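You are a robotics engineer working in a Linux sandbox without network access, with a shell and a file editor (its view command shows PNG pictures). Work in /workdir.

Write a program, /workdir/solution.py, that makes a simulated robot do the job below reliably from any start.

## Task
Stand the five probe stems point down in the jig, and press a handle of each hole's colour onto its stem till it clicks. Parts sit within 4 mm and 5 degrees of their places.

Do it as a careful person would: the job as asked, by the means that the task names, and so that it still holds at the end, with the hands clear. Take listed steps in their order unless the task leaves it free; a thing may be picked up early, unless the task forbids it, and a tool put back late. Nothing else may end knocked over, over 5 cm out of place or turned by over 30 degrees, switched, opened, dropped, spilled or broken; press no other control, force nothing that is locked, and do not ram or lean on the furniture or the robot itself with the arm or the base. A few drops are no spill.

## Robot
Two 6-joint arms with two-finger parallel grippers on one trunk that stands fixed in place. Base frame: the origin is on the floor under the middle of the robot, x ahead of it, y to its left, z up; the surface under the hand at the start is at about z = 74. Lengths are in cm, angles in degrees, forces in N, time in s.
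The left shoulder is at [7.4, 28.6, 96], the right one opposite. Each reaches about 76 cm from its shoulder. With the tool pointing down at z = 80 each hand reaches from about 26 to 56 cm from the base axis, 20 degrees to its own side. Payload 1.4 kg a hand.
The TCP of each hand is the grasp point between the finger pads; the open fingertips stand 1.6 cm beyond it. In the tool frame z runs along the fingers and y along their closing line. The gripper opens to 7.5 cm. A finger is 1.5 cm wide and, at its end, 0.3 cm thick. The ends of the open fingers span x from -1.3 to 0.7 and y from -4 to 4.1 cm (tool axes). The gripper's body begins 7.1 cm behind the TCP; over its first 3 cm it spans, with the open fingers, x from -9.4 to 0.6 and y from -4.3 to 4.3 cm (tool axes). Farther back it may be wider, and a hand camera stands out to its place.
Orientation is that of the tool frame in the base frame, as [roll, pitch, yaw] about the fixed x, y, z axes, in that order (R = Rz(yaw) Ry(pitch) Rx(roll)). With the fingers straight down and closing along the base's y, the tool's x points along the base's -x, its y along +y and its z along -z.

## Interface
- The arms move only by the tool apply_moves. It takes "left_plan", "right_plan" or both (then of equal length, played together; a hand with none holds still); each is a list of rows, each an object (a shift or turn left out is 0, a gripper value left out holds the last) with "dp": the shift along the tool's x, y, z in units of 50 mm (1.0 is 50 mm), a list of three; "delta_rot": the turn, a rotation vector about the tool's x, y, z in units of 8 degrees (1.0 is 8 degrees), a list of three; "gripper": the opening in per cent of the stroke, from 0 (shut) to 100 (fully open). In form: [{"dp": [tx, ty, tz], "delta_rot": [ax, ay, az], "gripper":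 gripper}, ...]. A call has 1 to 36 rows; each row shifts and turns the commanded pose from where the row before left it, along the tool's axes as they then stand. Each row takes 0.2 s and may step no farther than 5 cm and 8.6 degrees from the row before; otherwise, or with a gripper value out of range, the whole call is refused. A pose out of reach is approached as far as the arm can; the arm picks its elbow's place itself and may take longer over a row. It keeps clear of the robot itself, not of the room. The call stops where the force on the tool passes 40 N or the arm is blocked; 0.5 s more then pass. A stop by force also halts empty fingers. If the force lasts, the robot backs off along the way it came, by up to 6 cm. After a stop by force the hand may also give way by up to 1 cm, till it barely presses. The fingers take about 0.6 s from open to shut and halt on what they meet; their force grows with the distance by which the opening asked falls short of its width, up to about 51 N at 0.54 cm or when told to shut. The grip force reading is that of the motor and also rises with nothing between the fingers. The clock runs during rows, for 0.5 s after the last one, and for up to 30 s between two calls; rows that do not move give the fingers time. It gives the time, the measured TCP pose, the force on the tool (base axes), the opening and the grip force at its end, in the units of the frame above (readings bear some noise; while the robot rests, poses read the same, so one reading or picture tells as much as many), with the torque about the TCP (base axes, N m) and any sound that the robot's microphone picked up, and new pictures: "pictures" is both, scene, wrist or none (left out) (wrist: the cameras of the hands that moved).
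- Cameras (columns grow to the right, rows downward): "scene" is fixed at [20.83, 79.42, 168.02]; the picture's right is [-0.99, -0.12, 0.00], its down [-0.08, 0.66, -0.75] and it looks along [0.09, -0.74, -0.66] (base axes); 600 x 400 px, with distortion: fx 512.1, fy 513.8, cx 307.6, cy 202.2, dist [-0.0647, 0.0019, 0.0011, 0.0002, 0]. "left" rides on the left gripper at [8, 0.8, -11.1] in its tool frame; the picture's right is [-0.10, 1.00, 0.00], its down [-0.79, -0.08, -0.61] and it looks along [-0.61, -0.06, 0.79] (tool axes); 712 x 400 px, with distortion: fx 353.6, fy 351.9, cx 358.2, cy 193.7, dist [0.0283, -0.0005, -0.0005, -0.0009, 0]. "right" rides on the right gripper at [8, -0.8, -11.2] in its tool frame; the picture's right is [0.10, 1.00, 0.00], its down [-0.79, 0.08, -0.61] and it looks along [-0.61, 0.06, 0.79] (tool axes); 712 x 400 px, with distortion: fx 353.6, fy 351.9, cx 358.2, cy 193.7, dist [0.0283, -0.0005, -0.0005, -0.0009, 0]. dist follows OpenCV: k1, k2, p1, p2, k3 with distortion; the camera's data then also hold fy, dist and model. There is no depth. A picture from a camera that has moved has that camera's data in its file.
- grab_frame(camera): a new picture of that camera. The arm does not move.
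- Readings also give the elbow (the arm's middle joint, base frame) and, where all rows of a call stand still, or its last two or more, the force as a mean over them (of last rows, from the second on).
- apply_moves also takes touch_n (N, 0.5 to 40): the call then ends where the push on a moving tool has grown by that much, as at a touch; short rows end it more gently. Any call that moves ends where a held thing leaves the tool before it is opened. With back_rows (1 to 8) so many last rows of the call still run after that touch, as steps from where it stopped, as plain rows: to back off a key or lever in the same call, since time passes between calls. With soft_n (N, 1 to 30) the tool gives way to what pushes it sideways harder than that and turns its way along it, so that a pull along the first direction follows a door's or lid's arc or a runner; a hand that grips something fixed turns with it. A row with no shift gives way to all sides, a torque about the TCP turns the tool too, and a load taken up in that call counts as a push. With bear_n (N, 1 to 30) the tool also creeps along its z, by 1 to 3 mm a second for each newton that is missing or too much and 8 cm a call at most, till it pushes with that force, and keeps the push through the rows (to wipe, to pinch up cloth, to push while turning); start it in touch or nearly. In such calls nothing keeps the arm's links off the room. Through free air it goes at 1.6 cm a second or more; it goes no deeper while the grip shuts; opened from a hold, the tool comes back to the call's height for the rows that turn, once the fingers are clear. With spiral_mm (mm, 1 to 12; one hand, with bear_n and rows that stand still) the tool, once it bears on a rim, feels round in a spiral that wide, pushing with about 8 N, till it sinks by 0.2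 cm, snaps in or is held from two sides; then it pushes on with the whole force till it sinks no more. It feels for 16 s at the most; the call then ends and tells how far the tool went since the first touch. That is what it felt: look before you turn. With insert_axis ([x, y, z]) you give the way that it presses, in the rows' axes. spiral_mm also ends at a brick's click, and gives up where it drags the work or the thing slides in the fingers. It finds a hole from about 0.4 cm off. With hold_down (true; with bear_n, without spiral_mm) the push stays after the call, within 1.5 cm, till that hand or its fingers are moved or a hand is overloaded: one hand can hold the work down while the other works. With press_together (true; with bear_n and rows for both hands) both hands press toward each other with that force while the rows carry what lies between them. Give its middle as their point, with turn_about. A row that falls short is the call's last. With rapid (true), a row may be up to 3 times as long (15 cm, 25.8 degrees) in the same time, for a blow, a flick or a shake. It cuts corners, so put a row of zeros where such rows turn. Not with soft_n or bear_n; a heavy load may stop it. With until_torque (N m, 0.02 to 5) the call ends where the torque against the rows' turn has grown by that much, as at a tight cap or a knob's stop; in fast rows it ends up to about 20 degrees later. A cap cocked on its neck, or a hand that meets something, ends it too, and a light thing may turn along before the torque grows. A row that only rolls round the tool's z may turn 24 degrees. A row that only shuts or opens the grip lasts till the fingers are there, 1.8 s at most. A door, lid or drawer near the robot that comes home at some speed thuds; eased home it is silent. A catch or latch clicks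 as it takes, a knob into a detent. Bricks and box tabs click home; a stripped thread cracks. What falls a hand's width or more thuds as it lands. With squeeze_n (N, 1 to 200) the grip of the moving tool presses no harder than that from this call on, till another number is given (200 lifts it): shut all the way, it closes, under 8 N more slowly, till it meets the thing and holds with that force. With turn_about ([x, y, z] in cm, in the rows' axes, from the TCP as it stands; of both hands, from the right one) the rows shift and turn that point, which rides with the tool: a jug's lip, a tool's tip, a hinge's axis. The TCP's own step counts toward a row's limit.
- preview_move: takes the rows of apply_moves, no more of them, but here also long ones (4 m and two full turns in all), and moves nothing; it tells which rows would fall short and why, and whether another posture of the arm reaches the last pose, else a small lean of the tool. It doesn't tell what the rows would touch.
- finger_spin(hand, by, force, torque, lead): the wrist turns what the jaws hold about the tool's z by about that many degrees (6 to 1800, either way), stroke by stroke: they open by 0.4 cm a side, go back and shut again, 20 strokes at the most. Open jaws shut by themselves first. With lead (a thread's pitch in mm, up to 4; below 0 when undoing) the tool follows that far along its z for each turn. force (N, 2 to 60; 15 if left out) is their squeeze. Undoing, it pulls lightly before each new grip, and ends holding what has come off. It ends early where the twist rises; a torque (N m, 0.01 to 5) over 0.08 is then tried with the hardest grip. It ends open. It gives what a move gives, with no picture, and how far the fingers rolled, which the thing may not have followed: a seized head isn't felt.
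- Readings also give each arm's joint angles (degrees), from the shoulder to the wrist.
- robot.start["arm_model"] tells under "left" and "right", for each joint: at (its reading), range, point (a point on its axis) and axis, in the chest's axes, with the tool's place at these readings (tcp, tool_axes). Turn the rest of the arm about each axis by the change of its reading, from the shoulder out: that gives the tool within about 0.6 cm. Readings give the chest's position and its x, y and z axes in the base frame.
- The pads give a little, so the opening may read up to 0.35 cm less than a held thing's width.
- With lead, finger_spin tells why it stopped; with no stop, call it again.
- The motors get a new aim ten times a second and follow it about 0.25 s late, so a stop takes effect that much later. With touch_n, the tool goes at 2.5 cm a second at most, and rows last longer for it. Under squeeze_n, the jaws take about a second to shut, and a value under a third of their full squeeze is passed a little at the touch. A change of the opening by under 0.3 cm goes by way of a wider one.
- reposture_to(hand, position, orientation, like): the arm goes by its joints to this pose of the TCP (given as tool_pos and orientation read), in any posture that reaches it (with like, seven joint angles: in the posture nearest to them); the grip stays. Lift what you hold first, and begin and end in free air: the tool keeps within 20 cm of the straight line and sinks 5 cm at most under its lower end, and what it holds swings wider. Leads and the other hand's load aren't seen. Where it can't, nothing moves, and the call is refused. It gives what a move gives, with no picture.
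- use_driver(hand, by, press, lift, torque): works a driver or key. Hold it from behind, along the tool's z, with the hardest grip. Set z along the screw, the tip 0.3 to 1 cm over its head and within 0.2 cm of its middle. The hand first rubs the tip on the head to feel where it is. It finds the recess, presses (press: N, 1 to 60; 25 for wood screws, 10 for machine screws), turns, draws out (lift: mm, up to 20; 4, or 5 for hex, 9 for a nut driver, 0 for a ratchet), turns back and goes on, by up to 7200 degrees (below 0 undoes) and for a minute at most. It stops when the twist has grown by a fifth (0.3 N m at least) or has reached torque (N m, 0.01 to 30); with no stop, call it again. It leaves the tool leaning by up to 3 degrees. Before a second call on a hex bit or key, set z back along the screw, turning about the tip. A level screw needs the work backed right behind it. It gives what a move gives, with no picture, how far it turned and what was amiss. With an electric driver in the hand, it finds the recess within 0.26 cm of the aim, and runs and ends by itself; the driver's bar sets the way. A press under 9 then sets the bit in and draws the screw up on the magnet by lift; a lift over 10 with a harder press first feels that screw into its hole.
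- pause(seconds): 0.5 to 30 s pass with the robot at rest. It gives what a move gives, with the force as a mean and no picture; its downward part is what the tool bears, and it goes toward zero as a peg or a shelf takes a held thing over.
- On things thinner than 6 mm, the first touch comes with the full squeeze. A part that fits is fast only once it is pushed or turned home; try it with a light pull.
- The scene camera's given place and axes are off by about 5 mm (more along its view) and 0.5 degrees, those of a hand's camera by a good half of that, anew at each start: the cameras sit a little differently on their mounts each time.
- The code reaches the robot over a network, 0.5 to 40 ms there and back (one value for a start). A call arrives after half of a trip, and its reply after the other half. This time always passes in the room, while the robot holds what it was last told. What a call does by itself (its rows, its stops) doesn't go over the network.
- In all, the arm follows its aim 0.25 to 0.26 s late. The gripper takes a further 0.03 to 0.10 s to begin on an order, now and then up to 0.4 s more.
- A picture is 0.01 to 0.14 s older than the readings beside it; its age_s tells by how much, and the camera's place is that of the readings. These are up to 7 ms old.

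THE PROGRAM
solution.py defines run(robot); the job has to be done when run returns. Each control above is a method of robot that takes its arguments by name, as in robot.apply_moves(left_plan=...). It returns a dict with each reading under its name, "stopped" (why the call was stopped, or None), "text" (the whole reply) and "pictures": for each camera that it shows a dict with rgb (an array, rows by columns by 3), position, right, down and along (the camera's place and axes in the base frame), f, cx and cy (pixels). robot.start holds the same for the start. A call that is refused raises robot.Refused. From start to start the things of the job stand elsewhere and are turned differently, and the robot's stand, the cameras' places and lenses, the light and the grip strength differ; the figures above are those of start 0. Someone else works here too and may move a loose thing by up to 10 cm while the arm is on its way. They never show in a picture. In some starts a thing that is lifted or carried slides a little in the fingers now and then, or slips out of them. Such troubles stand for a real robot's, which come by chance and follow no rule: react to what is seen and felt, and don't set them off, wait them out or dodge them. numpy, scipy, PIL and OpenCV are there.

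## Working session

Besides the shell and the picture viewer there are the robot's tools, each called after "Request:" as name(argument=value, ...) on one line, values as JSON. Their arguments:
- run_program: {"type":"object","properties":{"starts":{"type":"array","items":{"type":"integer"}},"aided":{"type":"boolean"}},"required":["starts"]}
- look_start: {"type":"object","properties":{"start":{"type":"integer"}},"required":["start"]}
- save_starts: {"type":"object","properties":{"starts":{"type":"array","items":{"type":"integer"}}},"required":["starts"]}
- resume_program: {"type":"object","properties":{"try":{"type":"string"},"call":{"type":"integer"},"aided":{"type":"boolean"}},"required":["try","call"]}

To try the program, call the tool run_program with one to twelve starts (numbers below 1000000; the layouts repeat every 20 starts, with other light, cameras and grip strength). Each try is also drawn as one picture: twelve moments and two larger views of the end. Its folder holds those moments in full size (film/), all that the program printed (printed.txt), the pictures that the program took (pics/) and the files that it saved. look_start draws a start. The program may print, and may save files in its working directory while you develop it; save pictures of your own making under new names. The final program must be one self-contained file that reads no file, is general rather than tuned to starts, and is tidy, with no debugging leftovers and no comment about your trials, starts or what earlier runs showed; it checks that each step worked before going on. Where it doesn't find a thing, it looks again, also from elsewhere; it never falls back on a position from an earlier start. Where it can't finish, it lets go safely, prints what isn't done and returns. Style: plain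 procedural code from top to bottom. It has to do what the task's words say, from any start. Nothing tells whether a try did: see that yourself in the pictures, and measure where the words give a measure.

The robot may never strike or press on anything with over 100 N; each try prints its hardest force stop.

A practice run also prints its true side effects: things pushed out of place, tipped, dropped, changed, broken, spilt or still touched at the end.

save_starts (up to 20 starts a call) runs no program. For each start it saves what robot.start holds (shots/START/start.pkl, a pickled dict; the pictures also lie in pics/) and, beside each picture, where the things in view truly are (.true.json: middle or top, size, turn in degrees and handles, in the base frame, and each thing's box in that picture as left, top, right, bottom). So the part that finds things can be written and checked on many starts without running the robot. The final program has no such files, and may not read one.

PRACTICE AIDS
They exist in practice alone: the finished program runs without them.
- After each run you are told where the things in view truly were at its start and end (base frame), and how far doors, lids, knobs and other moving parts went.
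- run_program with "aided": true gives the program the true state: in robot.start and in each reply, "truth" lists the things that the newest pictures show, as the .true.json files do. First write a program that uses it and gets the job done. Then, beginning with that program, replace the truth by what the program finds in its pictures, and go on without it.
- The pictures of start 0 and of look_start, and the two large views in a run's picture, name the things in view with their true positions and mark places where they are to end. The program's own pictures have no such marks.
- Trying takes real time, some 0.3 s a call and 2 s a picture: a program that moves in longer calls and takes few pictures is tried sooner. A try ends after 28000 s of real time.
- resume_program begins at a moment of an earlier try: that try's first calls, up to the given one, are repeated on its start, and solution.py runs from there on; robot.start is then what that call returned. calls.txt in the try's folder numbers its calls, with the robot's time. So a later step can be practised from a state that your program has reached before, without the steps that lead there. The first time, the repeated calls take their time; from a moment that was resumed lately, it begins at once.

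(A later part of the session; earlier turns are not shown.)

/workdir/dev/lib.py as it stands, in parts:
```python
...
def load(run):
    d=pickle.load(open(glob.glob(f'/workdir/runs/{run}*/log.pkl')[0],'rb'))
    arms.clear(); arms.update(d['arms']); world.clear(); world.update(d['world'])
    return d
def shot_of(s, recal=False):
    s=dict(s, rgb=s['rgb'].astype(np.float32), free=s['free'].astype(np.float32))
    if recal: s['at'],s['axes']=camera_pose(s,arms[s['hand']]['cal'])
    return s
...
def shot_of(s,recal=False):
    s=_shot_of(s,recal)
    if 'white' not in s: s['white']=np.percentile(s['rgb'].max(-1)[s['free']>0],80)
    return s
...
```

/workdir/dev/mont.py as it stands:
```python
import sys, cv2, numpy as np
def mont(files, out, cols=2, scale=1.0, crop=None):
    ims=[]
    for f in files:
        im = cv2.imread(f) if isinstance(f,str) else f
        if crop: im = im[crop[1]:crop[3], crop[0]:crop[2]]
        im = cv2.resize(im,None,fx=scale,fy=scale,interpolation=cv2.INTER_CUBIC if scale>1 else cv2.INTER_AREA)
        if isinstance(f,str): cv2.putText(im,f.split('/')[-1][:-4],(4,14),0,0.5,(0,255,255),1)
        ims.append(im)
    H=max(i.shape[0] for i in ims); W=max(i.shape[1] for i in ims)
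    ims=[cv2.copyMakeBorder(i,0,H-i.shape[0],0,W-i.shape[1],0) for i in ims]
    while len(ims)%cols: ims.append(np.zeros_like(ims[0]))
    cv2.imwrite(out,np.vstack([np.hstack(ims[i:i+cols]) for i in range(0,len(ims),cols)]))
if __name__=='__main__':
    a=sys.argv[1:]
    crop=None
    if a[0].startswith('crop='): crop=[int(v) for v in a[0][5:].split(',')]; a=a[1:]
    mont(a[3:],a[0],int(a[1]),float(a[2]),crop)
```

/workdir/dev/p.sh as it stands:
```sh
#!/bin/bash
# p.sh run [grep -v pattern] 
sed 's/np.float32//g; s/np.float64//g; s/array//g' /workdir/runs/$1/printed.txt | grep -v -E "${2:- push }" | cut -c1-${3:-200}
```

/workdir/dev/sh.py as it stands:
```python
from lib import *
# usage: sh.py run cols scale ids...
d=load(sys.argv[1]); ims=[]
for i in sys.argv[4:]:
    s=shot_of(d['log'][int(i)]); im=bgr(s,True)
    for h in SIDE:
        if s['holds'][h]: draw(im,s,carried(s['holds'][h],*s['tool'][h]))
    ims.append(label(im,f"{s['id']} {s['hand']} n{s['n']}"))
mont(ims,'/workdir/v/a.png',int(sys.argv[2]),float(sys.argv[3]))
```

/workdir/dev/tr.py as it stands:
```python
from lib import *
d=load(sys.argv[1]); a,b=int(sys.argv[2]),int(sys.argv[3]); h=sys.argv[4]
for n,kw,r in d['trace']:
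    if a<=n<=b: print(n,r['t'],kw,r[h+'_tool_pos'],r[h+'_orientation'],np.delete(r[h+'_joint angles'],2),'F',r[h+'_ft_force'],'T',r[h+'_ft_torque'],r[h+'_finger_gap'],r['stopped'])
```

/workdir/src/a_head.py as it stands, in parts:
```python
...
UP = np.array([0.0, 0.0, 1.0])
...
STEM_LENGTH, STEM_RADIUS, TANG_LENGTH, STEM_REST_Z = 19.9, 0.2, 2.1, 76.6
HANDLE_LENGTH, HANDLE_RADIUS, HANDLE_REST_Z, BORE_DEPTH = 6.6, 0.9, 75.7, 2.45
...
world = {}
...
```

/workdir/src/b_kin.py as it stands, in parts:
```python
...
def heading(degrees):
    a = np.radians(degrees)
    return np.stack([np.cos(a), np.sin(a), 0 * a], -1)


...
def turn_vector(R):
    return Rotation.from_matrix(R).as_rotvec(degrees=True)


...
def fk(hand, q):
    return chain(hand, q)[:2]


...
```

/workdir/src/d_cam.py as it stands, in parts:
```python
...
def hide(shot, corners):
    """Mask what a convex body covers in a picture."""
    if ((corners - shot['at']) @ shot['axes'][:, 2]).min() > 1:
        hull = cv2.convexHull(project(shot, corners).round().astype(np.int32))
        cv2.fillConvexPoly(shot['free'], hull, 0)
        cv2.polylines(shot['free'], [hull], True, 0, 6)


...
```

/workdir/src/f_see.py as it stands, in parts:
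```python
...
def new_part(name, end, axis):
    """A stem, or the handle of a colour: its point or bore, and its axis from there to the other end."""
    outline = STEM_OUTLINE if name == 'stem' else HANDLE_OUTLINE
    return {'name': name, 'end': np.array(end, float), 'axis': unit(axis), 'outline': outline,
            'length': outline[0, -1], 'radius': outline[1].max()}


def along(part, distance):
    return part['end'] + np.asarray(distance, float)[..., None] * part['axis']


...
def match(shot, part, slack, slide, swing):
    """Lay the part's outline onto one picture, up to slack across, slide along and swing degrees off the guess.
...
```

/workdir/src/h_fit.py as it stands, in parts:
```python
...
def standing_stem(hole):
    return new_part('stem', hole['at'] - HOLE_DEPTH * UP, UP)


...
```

View /workdir/runs/023_start1/film.png

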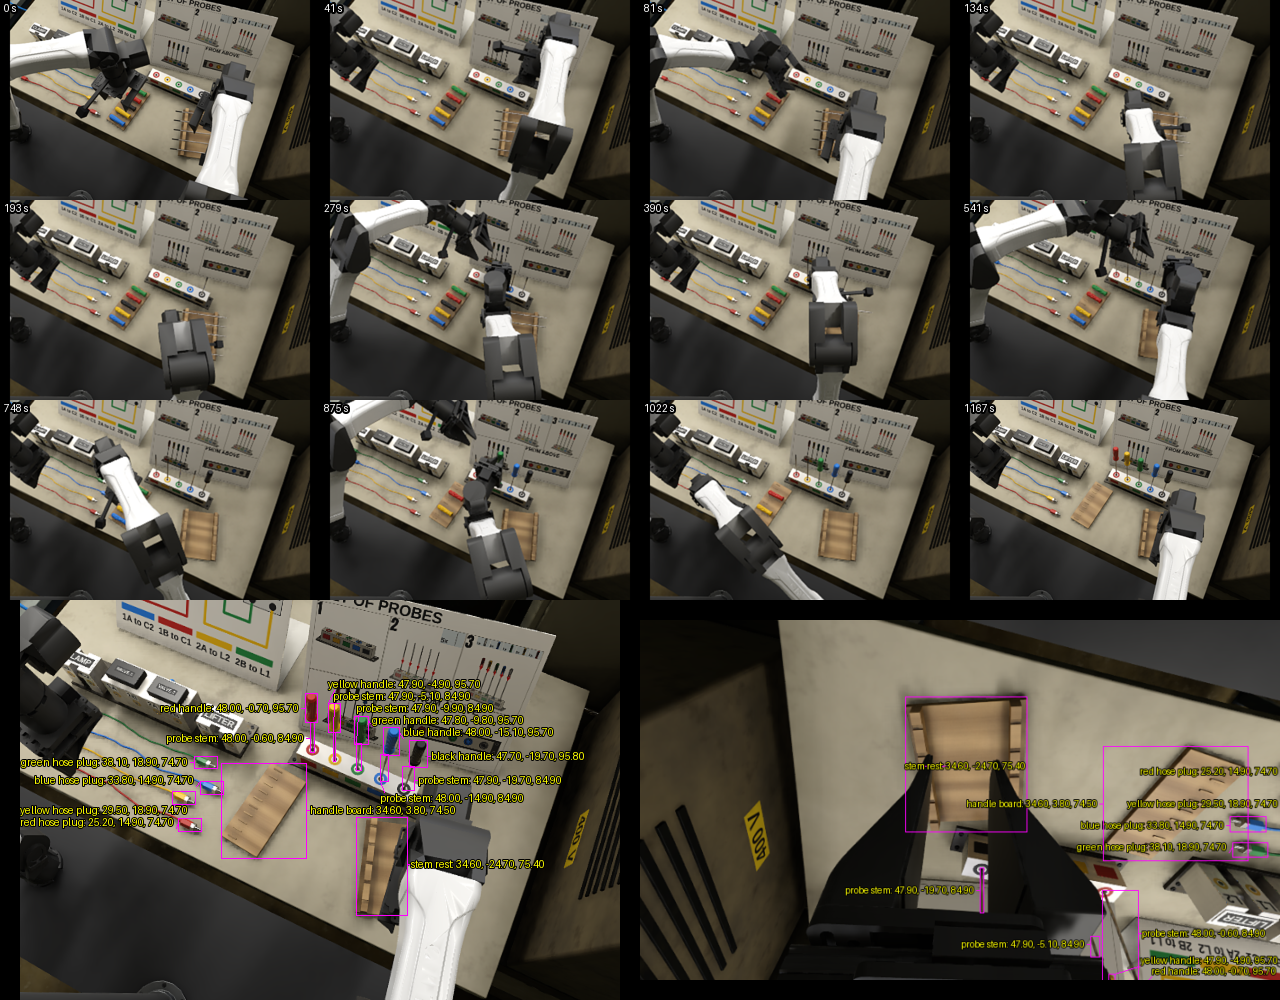

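```bash
cd /workdir/dev; ./p.sh 023_start1 XXXX 190 | awk '/^== black black n 420/{f=1} /^== blue blue/{f=0} f' | tail -24; python3 - <<'EOF'
from lib import *
for run in ['022_start0']+['023_start%d'%i for i in range(1,7)]:
    d=load(run)
    rows=[]
    for n,h,aim,q,F,T in d['aims']:
        p,R=fk(h,np.array([aim,q]))
        if p[1][2]>80 and abs(aim-q).max()>2.8 and abs(aim-q)[3]<2.8: rows.append((n,h[0],np.round(aim,0).tolist(),np.round(aim-q,1).tolist(),np.round(p[0]-p[1],1).tolist(),round(np.linalg.norm(turn_vector(R[0].T@R[1])),1)))
    print(run)
    for r in rows[:5]: print('   ',r)
    tr={n:r for n,kw,r in d['trace']}
    for n,h,aim,q,F,T in d['aims']:
        if tr[n].get('heard'):
            p,R=fk(h,np.array([aim,q])); print('   snap',n,h,np.round(aim-q,1),np.round(p[0]-p[1],1),round(np.linalg.norm(turn_vector(R[0].T@R[1])),1),'pitch %.0f'%np.degrees(np.arcsin(-R[1][2,2])),'J5 %.0f'%q[4])
EOF
```

```text
   shut 1.63 [ 0.05 -0.1  -0.25]
   lifted 108 [ 2.98 -0.11  0.76] [-0.99 -0.   -0.17] ['f0.57 s0.37 e0.56']
   watch left 1302 sight -70.0 [ -70.   38.   24. -105.] seen 1.00 [27.99 50.73 48.5  43.29 45.67 76.57]
   measure 109 [-0.  0.  0.] [-0.  0.  0.] []
   measure 109 [1.14 0.   0.75] [ 1.61 -0.   -6.82] ['f0.33 s0.42 e0.62']
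   stem [ 0.15  0.12 -0.33] [('left', 'f0.56 s1.00 e0.23')]
   measure 111 [-0.42 -0.    0.29] [ 1.82  0.   -5.13] ['f0.36 s0.36 e0.52']
   measure 111 [-0.44 -0.    0.35] [ 3.07  0.   -7.98] ['f0.37 s0.36 e0.56']
   stem [ 0.14  0.11 -0.28] [('left', 'f0.56 s1.00 e0.24')]
      push 448 deep -0.46 force 0.0 off [-0.17 -0.17] tilt [0.65 0.43] lead [ 0.96  0.27 -1.7   0.71  1.02 -0.02] F [-5.5 -1.9 -3.1]
      push 449 deep 0.81 force 0.0 off [-0.25 -0.14] tilt [1.45 0.65] lead [ 0.99  0.09  0.79 -1.81  0.98  0.7 ] F [ 0.5 -1.5  3. ]
      push 450 deep 1.16 force 0.0 off [0.4  0.13] tilt [-0.87 -0.03] lead [ 0.86  0.38  1.05 -0.86  0.88  0.77] F [ 0.7 -1.7  4.2]
      push 451 deep 1.25 force 0.0 off [ 0.57 -0.26] tilt [-1.46 -0.14] lead [0.37 0.33 1.13 0.58 0.91 0.87] F [-0.6  0.4  4.5]
      push 452 deep 1.31 force 1.0 off [ 0.5  -0.25] tilt [-1.18 -0.21] lead [0.57 0.07 0.79 4.1  0.75 0.85] F [ 1.1 -0.3  2. ]
      push 453 deep 1.87 force 2.2 off [-0.06 -0.25] tilt [0.54 0.11] lead [ 0.78 -0.1   0.72  5.9   0.63  0.8 ] F [0.3 0.5 0.5]
      push 454 deep 1.93 force 1.5 off [-0.14 -0.09] tilt [0.62 0.11] lead [0.8  0.64 1.92 3.32 0.45 0.7 ] F [ 0.8 -0.8  5.8]
      push 455 deep 2.05 force 2.7 off [-0.13 -0.  ] tilt [ 0.04 -0.02] lead [0.72 1.15 1.88 5.1  0.36 0.6 ] F [ 1.4 -0.8  6.6]
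      push 456 deep 2.12 force 4.1 off [-0.18 -0.01] tilt [ 0.1  -0.01] lead [0.63 1.82 1.95 6.78 0.24 0.51] F [ 1.1 -1.1  7.6]
      push 457 deep 2.26 force 5.8 off [-0.11  0.01] tilt [0.2  0.01] lead [0.61 2.34 2.25 8.71 0.21 0.47] F [-3.3 -0.3  7.7]
      push 458 deep 2.46 force 7.7 off [-0.1   0.03] tilt [0.42 0.03] lead [ 0.59  2.75  2.84 10.73  0.28  0.41] F [-0.4 -0.2  9.3]
   STOP 459 stopped in row 2 (right hand): the arm was blocked; the commanded pose is now the measured one
      push 459 deep 2.16 force 8.6 off [0.21 0.09] tilt [-0.68 -0.19] lead [0. 0. 0. 0. 0. 0.] F [0.4 0.1 0.4]
   PUSHED black nudge [0 0] deep 2.16 False
   shows 113 black f0.61 s1.00 e0.57 off -0.27
022_start0
   snap 289 right [ 0.   0.5  0.5  5.   0.7 -0.6] [-0.9 -0.4 -2.6] 5.9 pitch 8 J5 81
   snap 334 right [ 0.2  0.8  0.7  5.1 -0.1 -0.1] [-1.3 -0.6 -2.7] 6.7 pitch 16 J5 126
   snap 384 right [-0.1  1.4  0.9  4.5 -0.4 -0.2] [-0.9 -0.7 -3.1] 6.9 pitch 7 J5 130
   snap 437 right [ 0.1  2.3  1.   1.9 -0.6 -0.3] [-0.8 -0.4 -3.1] 5.5 pitch 17 J5 130
   snap 477 right [-0.2  1.   1.3  4.7 -0.8 -0.2] [-0.8 -1.  -3. ] 7.1 pitch 8 J5 139
023_start1
    (481, 'l', [24.0, 49.0, 52.0, 49.0, 38.0, 68.0], [0.1, 3.3, -1.8, -2.7, -3.4, 1.8], [0.6, -0.9, -0.8], np.float64(3.6))
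    (529, 'l', [18.0, 43.0, 62.0, 49.0, 40.0, 63.0], [0.1, 3.4, -1.0, -2.7, -3.4, 1.5], [0.7, -0.9, -1.2], np.float64(3.7))
    (611, 'l', [21.0, 29.0, 79.0, 77.0, 92.0, 25.0], [-0.1, 3.0, -1.0, -2.2, -1.3, -0.2], [1.0, -0.7, -1.5], np.float64(1.3))
    (632, 'l', [12.0, 52.0, 43.0, 72.0, 36.0, 46.0], [0.4, 4.0, -2.6, -1.6, -3.2, 0.8], [0.9, -1.0, -1.2], np.float64(3.3))
    (633, 'l', [12.0, 52.0, 43.0, 72.0, 36.0, 46.0], [0.4, 4.2, -2.8, -1.4, -3.2, 0.7], [0.9, -1.0, -1.2], np.float64(3.3))
   snap 498 right [-0.   1.   0.8  6.1 -0.9 -0.6] [-1.4 -0.6 -3.4] 8.1 pitch 12 J5 117
   snap 597 right [-0.4  2.   0.7  3.  -0.4 -1.2] [-0.4 -0.7 -3. ] 6.6 pitch -2 J5 127
   snap 680 right [-0.2  0.7  0.3  4.5 -0.9 -0.2] [-0.5 -0.6 -2.1] 5.7 pitch 9 J5 138
   snap 742 right [-0.3  1.1  0.6  4.3 -1.3  0.5] [-0.3 -0.3 -2.5] 5.7 pitch -0 J5 144
023_start2
    (326, 'r', [42.0, 42.0, 57.0, 73.0, 95.0, 42.0], [0.5, 2.1, -2.8, 0.9, 0.9, 1.4], [0.4, 0.6, -0.3], np.float64(1.2))
    (365, 'r', [42.0, 42.0, 57.0, 73.0, 95.0, 42.0], [0.3, 2.3, -3.0, 0.6, 0.7, 1.3], [0.6, 0.6, -0.4], np.float64(1.2))
    (413, 'r', [50.0, 51.0, 68.0, 65.0, 97.0, -35.0], [0.6, 2.6, -3.6, 2.2, 0.6, 0.6], [0.0, 0.5, -0.4], np.float64(1.3))
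    (422, 'r', [51.0, 49.0, 66.0, 67.0, 97.0, -35.0], [0.9, -0.7, -3.1, 2.3, -0.5, 1.0], [-0.1, 1.2, 1.7], np.float64(1.7))
    (439, 'r', [48.0, 23.0, 75.0, 74.0, 95.0, 48.0], [1.1, 2.1, -3.4, 1.2, 1.1, 1.8], [0.3, 1.1, 0.2], np.float64(1.2))
   snap 470 right [ 1.2  1.3  1.9  2.   1.2 -0.1] [-1.4  0.2 -3.2] 5.3 pitch 12 J5 91
   snap 515 right [1.3 1.  0.9 8.5 1.5 0.1] [-2.2 -0.7 -4.1] 10.3 pitch 13 J5 124
   snap 564 right [ 0.5  3.5  1.8  8.   2.  -1.5] [-1.3 -1.3 -6.8] 14.4 pitch -7 J5 127
   snap 610 right [ 0.8  1.8  0.4  5.2  0.5 -0.5] [-1.2 -0.5 -3.3] 7.8 pitch 13 J5 135
023_start3
   snap 289 right [-0.3 -0.   0.7  5.4 -0.2 -0.3] [-0.9 -0.4 -2.6] 6.1 pitch 3 J5 80
   snap 330 right [-0.1  0.7  0.9  8.4 -0.4  0.2] [-1.9 -0.9 -4.1] 10.0 pitch 12 J5 118
   snap 367 right [-0.5 -0.2  0.9  5.1 -0.6  0.1] [-0.6 -0.7 -2.3] 5.7 pitch 0 J5 119
   snap 419 right [-0.1  2.5  1.8  5.2 -1.6  0.1] [-1.6 -1.  -4.9] 9.5 pitch 12 J5 136
   snap 458 right [-0.2  1.2  1.3  4.3 -0.8  0.4] [-0.9 -0.9 -3.2] 6.6 pitch 11 J5 136
023_start4
   snap 290 left [-0.1  3.1 -0.7  6.3 -1.   0.1] [-1.   1.  -4.7] 8.6 pitch 21 J5 123
   snap 335 left [-0.   3.   0.3  5.3 -0.9  0.5] [-1.3  1.1 -4.9] 8.5 pitch 24 J5 119
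   snap 374 left [-0.1  2.2  0.1  7.2 -0.6  0.5] [-0.8  0.7 -4.9] 9.3 pitch 3 J5 118
   snap 422 left [-0.3  1.8  0.   6.3  0.   0. ] [-1.3  1.4 -3.6] 8.1 pitch 26 J5 111
   snap 468 left [-0.   1.6  0.3  7.9 -0.   0.2] [-1.7  1.  -4.4] 9.7 pitch 15 J5 107
023_start5
    (23, 'r', [49.0, 55.0, 39.0, 80.0, 106.0, -71.0], [-0.7, 2.0, -3.2, 2.2, 1.0, 0.3], [0.6, -0.6, -0.1], np.float64(1.7))
   snap 355 left [ 0.1  2.1  0.7  4.4 -0.1  0.2] [-1.1  1.1 -3.8] 7.1 pitch 28 J5 118
   snap 399 right [-0.6  1.1  0.2  5.6 -0.3 -0.1] [-0.1 -0.7 -2.8] 7.0 pitch -3 J5 137
   snap 443 right [-0.3  1.9  0.6  6.1  0.  -0.9] [-0.3 -0.8 -3.9] 9.2 pitch -5 J5 136
   snap 496 right [-0.4  1.5  1.   6.   0.8  0.2] [-0.2 -1.3 -3.5] 8.5 pitch -3 J5 152
   snap 540 right [ 0.   2.2  0.1  3.7  0.1 -0. ] [-0.3 -0.4 -3.1] 6.0 pitch -0 J5 149
023_start6
    (36, 'l', [14.0, 57.0, 35.0, 79.0, 51.0, 38.0], [-0.3, 2.4, -2.9, 1.7, 0.7, 0.9], [0.4, 0.2, -0.8], np.float64(2.2))
    (352, 'r', [45.0, 62.0, 45.0, 70.0, 89.0, -63.0], [-0.8, 2.3, -2.9, 1.6, -0.4, -0.6], [0.5, -0.4, -0.7], np.float64(1.1))
    (361, 'r', [44.0, 61.0, 41.0, 74.0, 89.0, -62.0], [-0.6, -0.7, -3.1, 1.8, -0.5, -0.7], [0.8, 0.2, 1.9], np.float64(2.0))
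   snap 296 right [-0.3  1.5  0.6  7.3 -0.5  0.4] [-1.4 -0.3 -4.4] 9.5 pitch 6 J5 77
   snap 339 right [-0.4  1.8  1.2  3.5 -1.5  0.9] [-1.2 -0.5 -3.6] 6.4 pitch 17 J5 113
   snap 380 right [-0.6  0.8  0.   6.4 -0.1  0.6] [-0.2 -0.7 -3. ] 6.9 pitch -3 J5 123
   snap 423 right [-0.5  2.4  0.3  4.9 -1.2  0.3] [-1.  -0.9 -3.8] 7.5 pitch 19 J5 124
   snap 467 right [-0.4  1.9  0.   5.5 -0.4 -0.1] [-0.5 -0.8 -3.5] 7.5 pitch 8 J5 132
```

```bash
cd /workdir/dev; python3 tr.py 023_start1 300 304 left | cut -c1-150; python3 tr.py 023_start1 457 461 left | cut -c1-150
cat > t18.py <<'EOF'
from lib import *
import io, contextlib
# negatives for `shows` on calibration pictures (empty holes)
for run in ['022_start0','023_start2','023_start4','023_start5']:
    d=load(run); res={'stem':[], 'black':[], 'red':[], 'blue':[]}
    for h in world['holes']: h['filled']=h['capped']=False
    for s in d['log'][2:24]:
        for hole in world['holes']:
            for name in ('stem',hole['colour']):
                if name not in res: continue
                sh=shot_of(s,True); part=standing_stem(hole)
                if name=='stem':
                    circle = heading(np.arange(0.0, 360, 45)); hide(sh, np.vstack([hole['at'] + circle, hole['at'] - 5 * UP + circle]))
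                else: part=new_part(name, along(part, STEM_LENGTH - BORE_DEPTH), UP)
                if ((along(part,[0,part['length']])-sh['at'])@sh['axes'][:,2]).min()<8: continue
                m=match(sh,part,0.7,1.6,3)
                if m['share']>0.5: res[name].append((round(float(m['fit']),2),round(float(m['end_fit']),2)))
    print(run,{k:(len(v),sorted(v)[-4:]) for k,v in res.items()})
EOF
python3 t18.py; python3 sh.py 023_start2 2 0.95 30 31 68 69
```

```text
300 500.1 {} [46.19, -10.49, 103.47] [-132.4, 0.8, -156.7] [35.1 36.8 60.1 39.9 67.7 66.9] F [-5.2, 3.8, -1.3] T [0.06, 0.0, -0.01] 7.49 None
301 501.1 {} [46.19, -10.49, 103.47] [-132.4, 0.8, -156.7] [35.1 36.9 60.1 39.9 67.7 67. ] F [-4.9, 3.2, -1.5] T [0.08, -0.02, -0.01] 7.49 None
302 502.5 {} [46.16, -10.5, 103.48] [-132.4, 0.8, -156.8] [35.1 36.8 60.1 39.9 67.7 66.9] F [-1.1, 0.6, -0.6] T [0.0, -0.05, 0.0] 7.49 stopped in row 
303 503.4 {} [46.16, -10.5, 103.48] [-132.4, 0.8, -156.8] [35.1 36.8 60.1 39.9 67.7 66.9] F [-0.8, 1.3, 0.4] T [0.0, 0.02, 0.0] 7.49 None
304 506.0 {} [46.16, -10.5, 103.49] [-132.4, 0.8, -156.8] [35.1 36.8 60.1 39.9 67.7 66.9] F [0.1, 1.2, -1.0] T [-0.01, -0.04, 0.0] 7.49 None
457 732.3 {} [48.72, -9.1, 101.94] [-129.7, -21.8, -157.7] [28.1 48.8 48.8 45.7 47.7 75.4] F [-6.9, 3.8, -0.5] T [0.11, 0.0, 0.04] 3.04 None
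458 733.5 {} [48.73, -9.11, 101.94] [-129.7, -21.8, -157.7] [28.1 48.8 48.8 45.7 47.7 75.4] F [-6.9, 3.8, -2.1] T [0.12, 0.0, 0.01] 3.04 None
459 735.0 {} [48.73, -9.07, 101.96] [-129.7, -21.8, -157.7] [28.1 48.7 48.8 45.7 47.7 75.4] F [-0.1, 1.1, -0.6] T [0.0, -0.03, -0.02] 3.04 stopped in 
460 735.9 {} [48.73, -9.07, 101.96] [-129.7, -21.8, -157.7] [28.1 48.7 48.8 45.7 47.7 75.4] F [-0.3, 1.8, -1.7] T [0.01, 0.01, 0.02] 3.04 None
461 737.2 {} [48.73, -9.07, 101.96] [-129.7, -21.8, -157.7] [28.1 48.7 48.8 45.7 47.7 75.4] F [0.0, -0.5, 0.3] T [0.01, 0.02, 0.0] 3.04 None
022_start0 {'stem': (50, [(0.18, 0.04), (0.2, -0.0), (0.25, 0.38), (0.29, 0.2)]), 'black': (7, [(0.07, 0.19), (0.08, 0.26), (0.13, 0.41), (0.15, 0.41)]), 'red': (7, [(-0.0, 0.0), (0.0, 0.02), (0.01, 0.0), (0.04, 0.11)]), 'blue': (9, [(0.01, 0.0), (0.02, 0.07), (0.04, 0.1), (0.14, 0.22)])}
023_start2 {'stem': (39, [(0.18, 0.0), (0.19, 0.2), (0.24, 0.0), (0.37, 0.24)]), 'black': (6, [(0.07, -0.01), (0.1, 0.14), (0.1, 0.42), (0.13, 0.13)]), 'red': (6, [(-0.0, -0.0), (-0.0, 0.0), (0.04, 0.13), (0.04, 0.14)]), 'blue': (7, [(0.0, 0.0), (-0.0, 0.0), (0.0, 0.0), (0.05, 0.07)])}
023_start4 {'stem': (50, [(0.17, 0.06), (0.17, 0.19), (0.19, 0.24), (0.2, 0.13)]), 'black': (8, [(0.06, -0.0), (0.08, 0.03), (0.09, 0.31), (0.18, -0.0)]), 'red': (5, [(-0.0, 0.0), (0.0, 0.0), (-0.0, 0.0), (0.04, 0.13)]), 'blue': (8, [(0.0, 0.0), (-0.0, 0.0), (0.02, 0.04), (0.02, 0.12)])}
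023_start5 {'stem': (44, [(0.15, 0.4), (0.25, 0.02), (0.26, 0.05), (0.28, 0.16)]), 'black': (8, [(0.05, 0.19), (0.07, 0.11), (0.07, 0.29), (0.27, 0.51)]), 'red': (4, [(-0.0, 0.0), (0.0, 0.0), (-0.0, 0.0), (0.01, -0.0)]), 'blue': (9, [(0.0, 0.0), (0.0, 0.0), (-0.0, -0.0), (0.0, 0.0)])}
```

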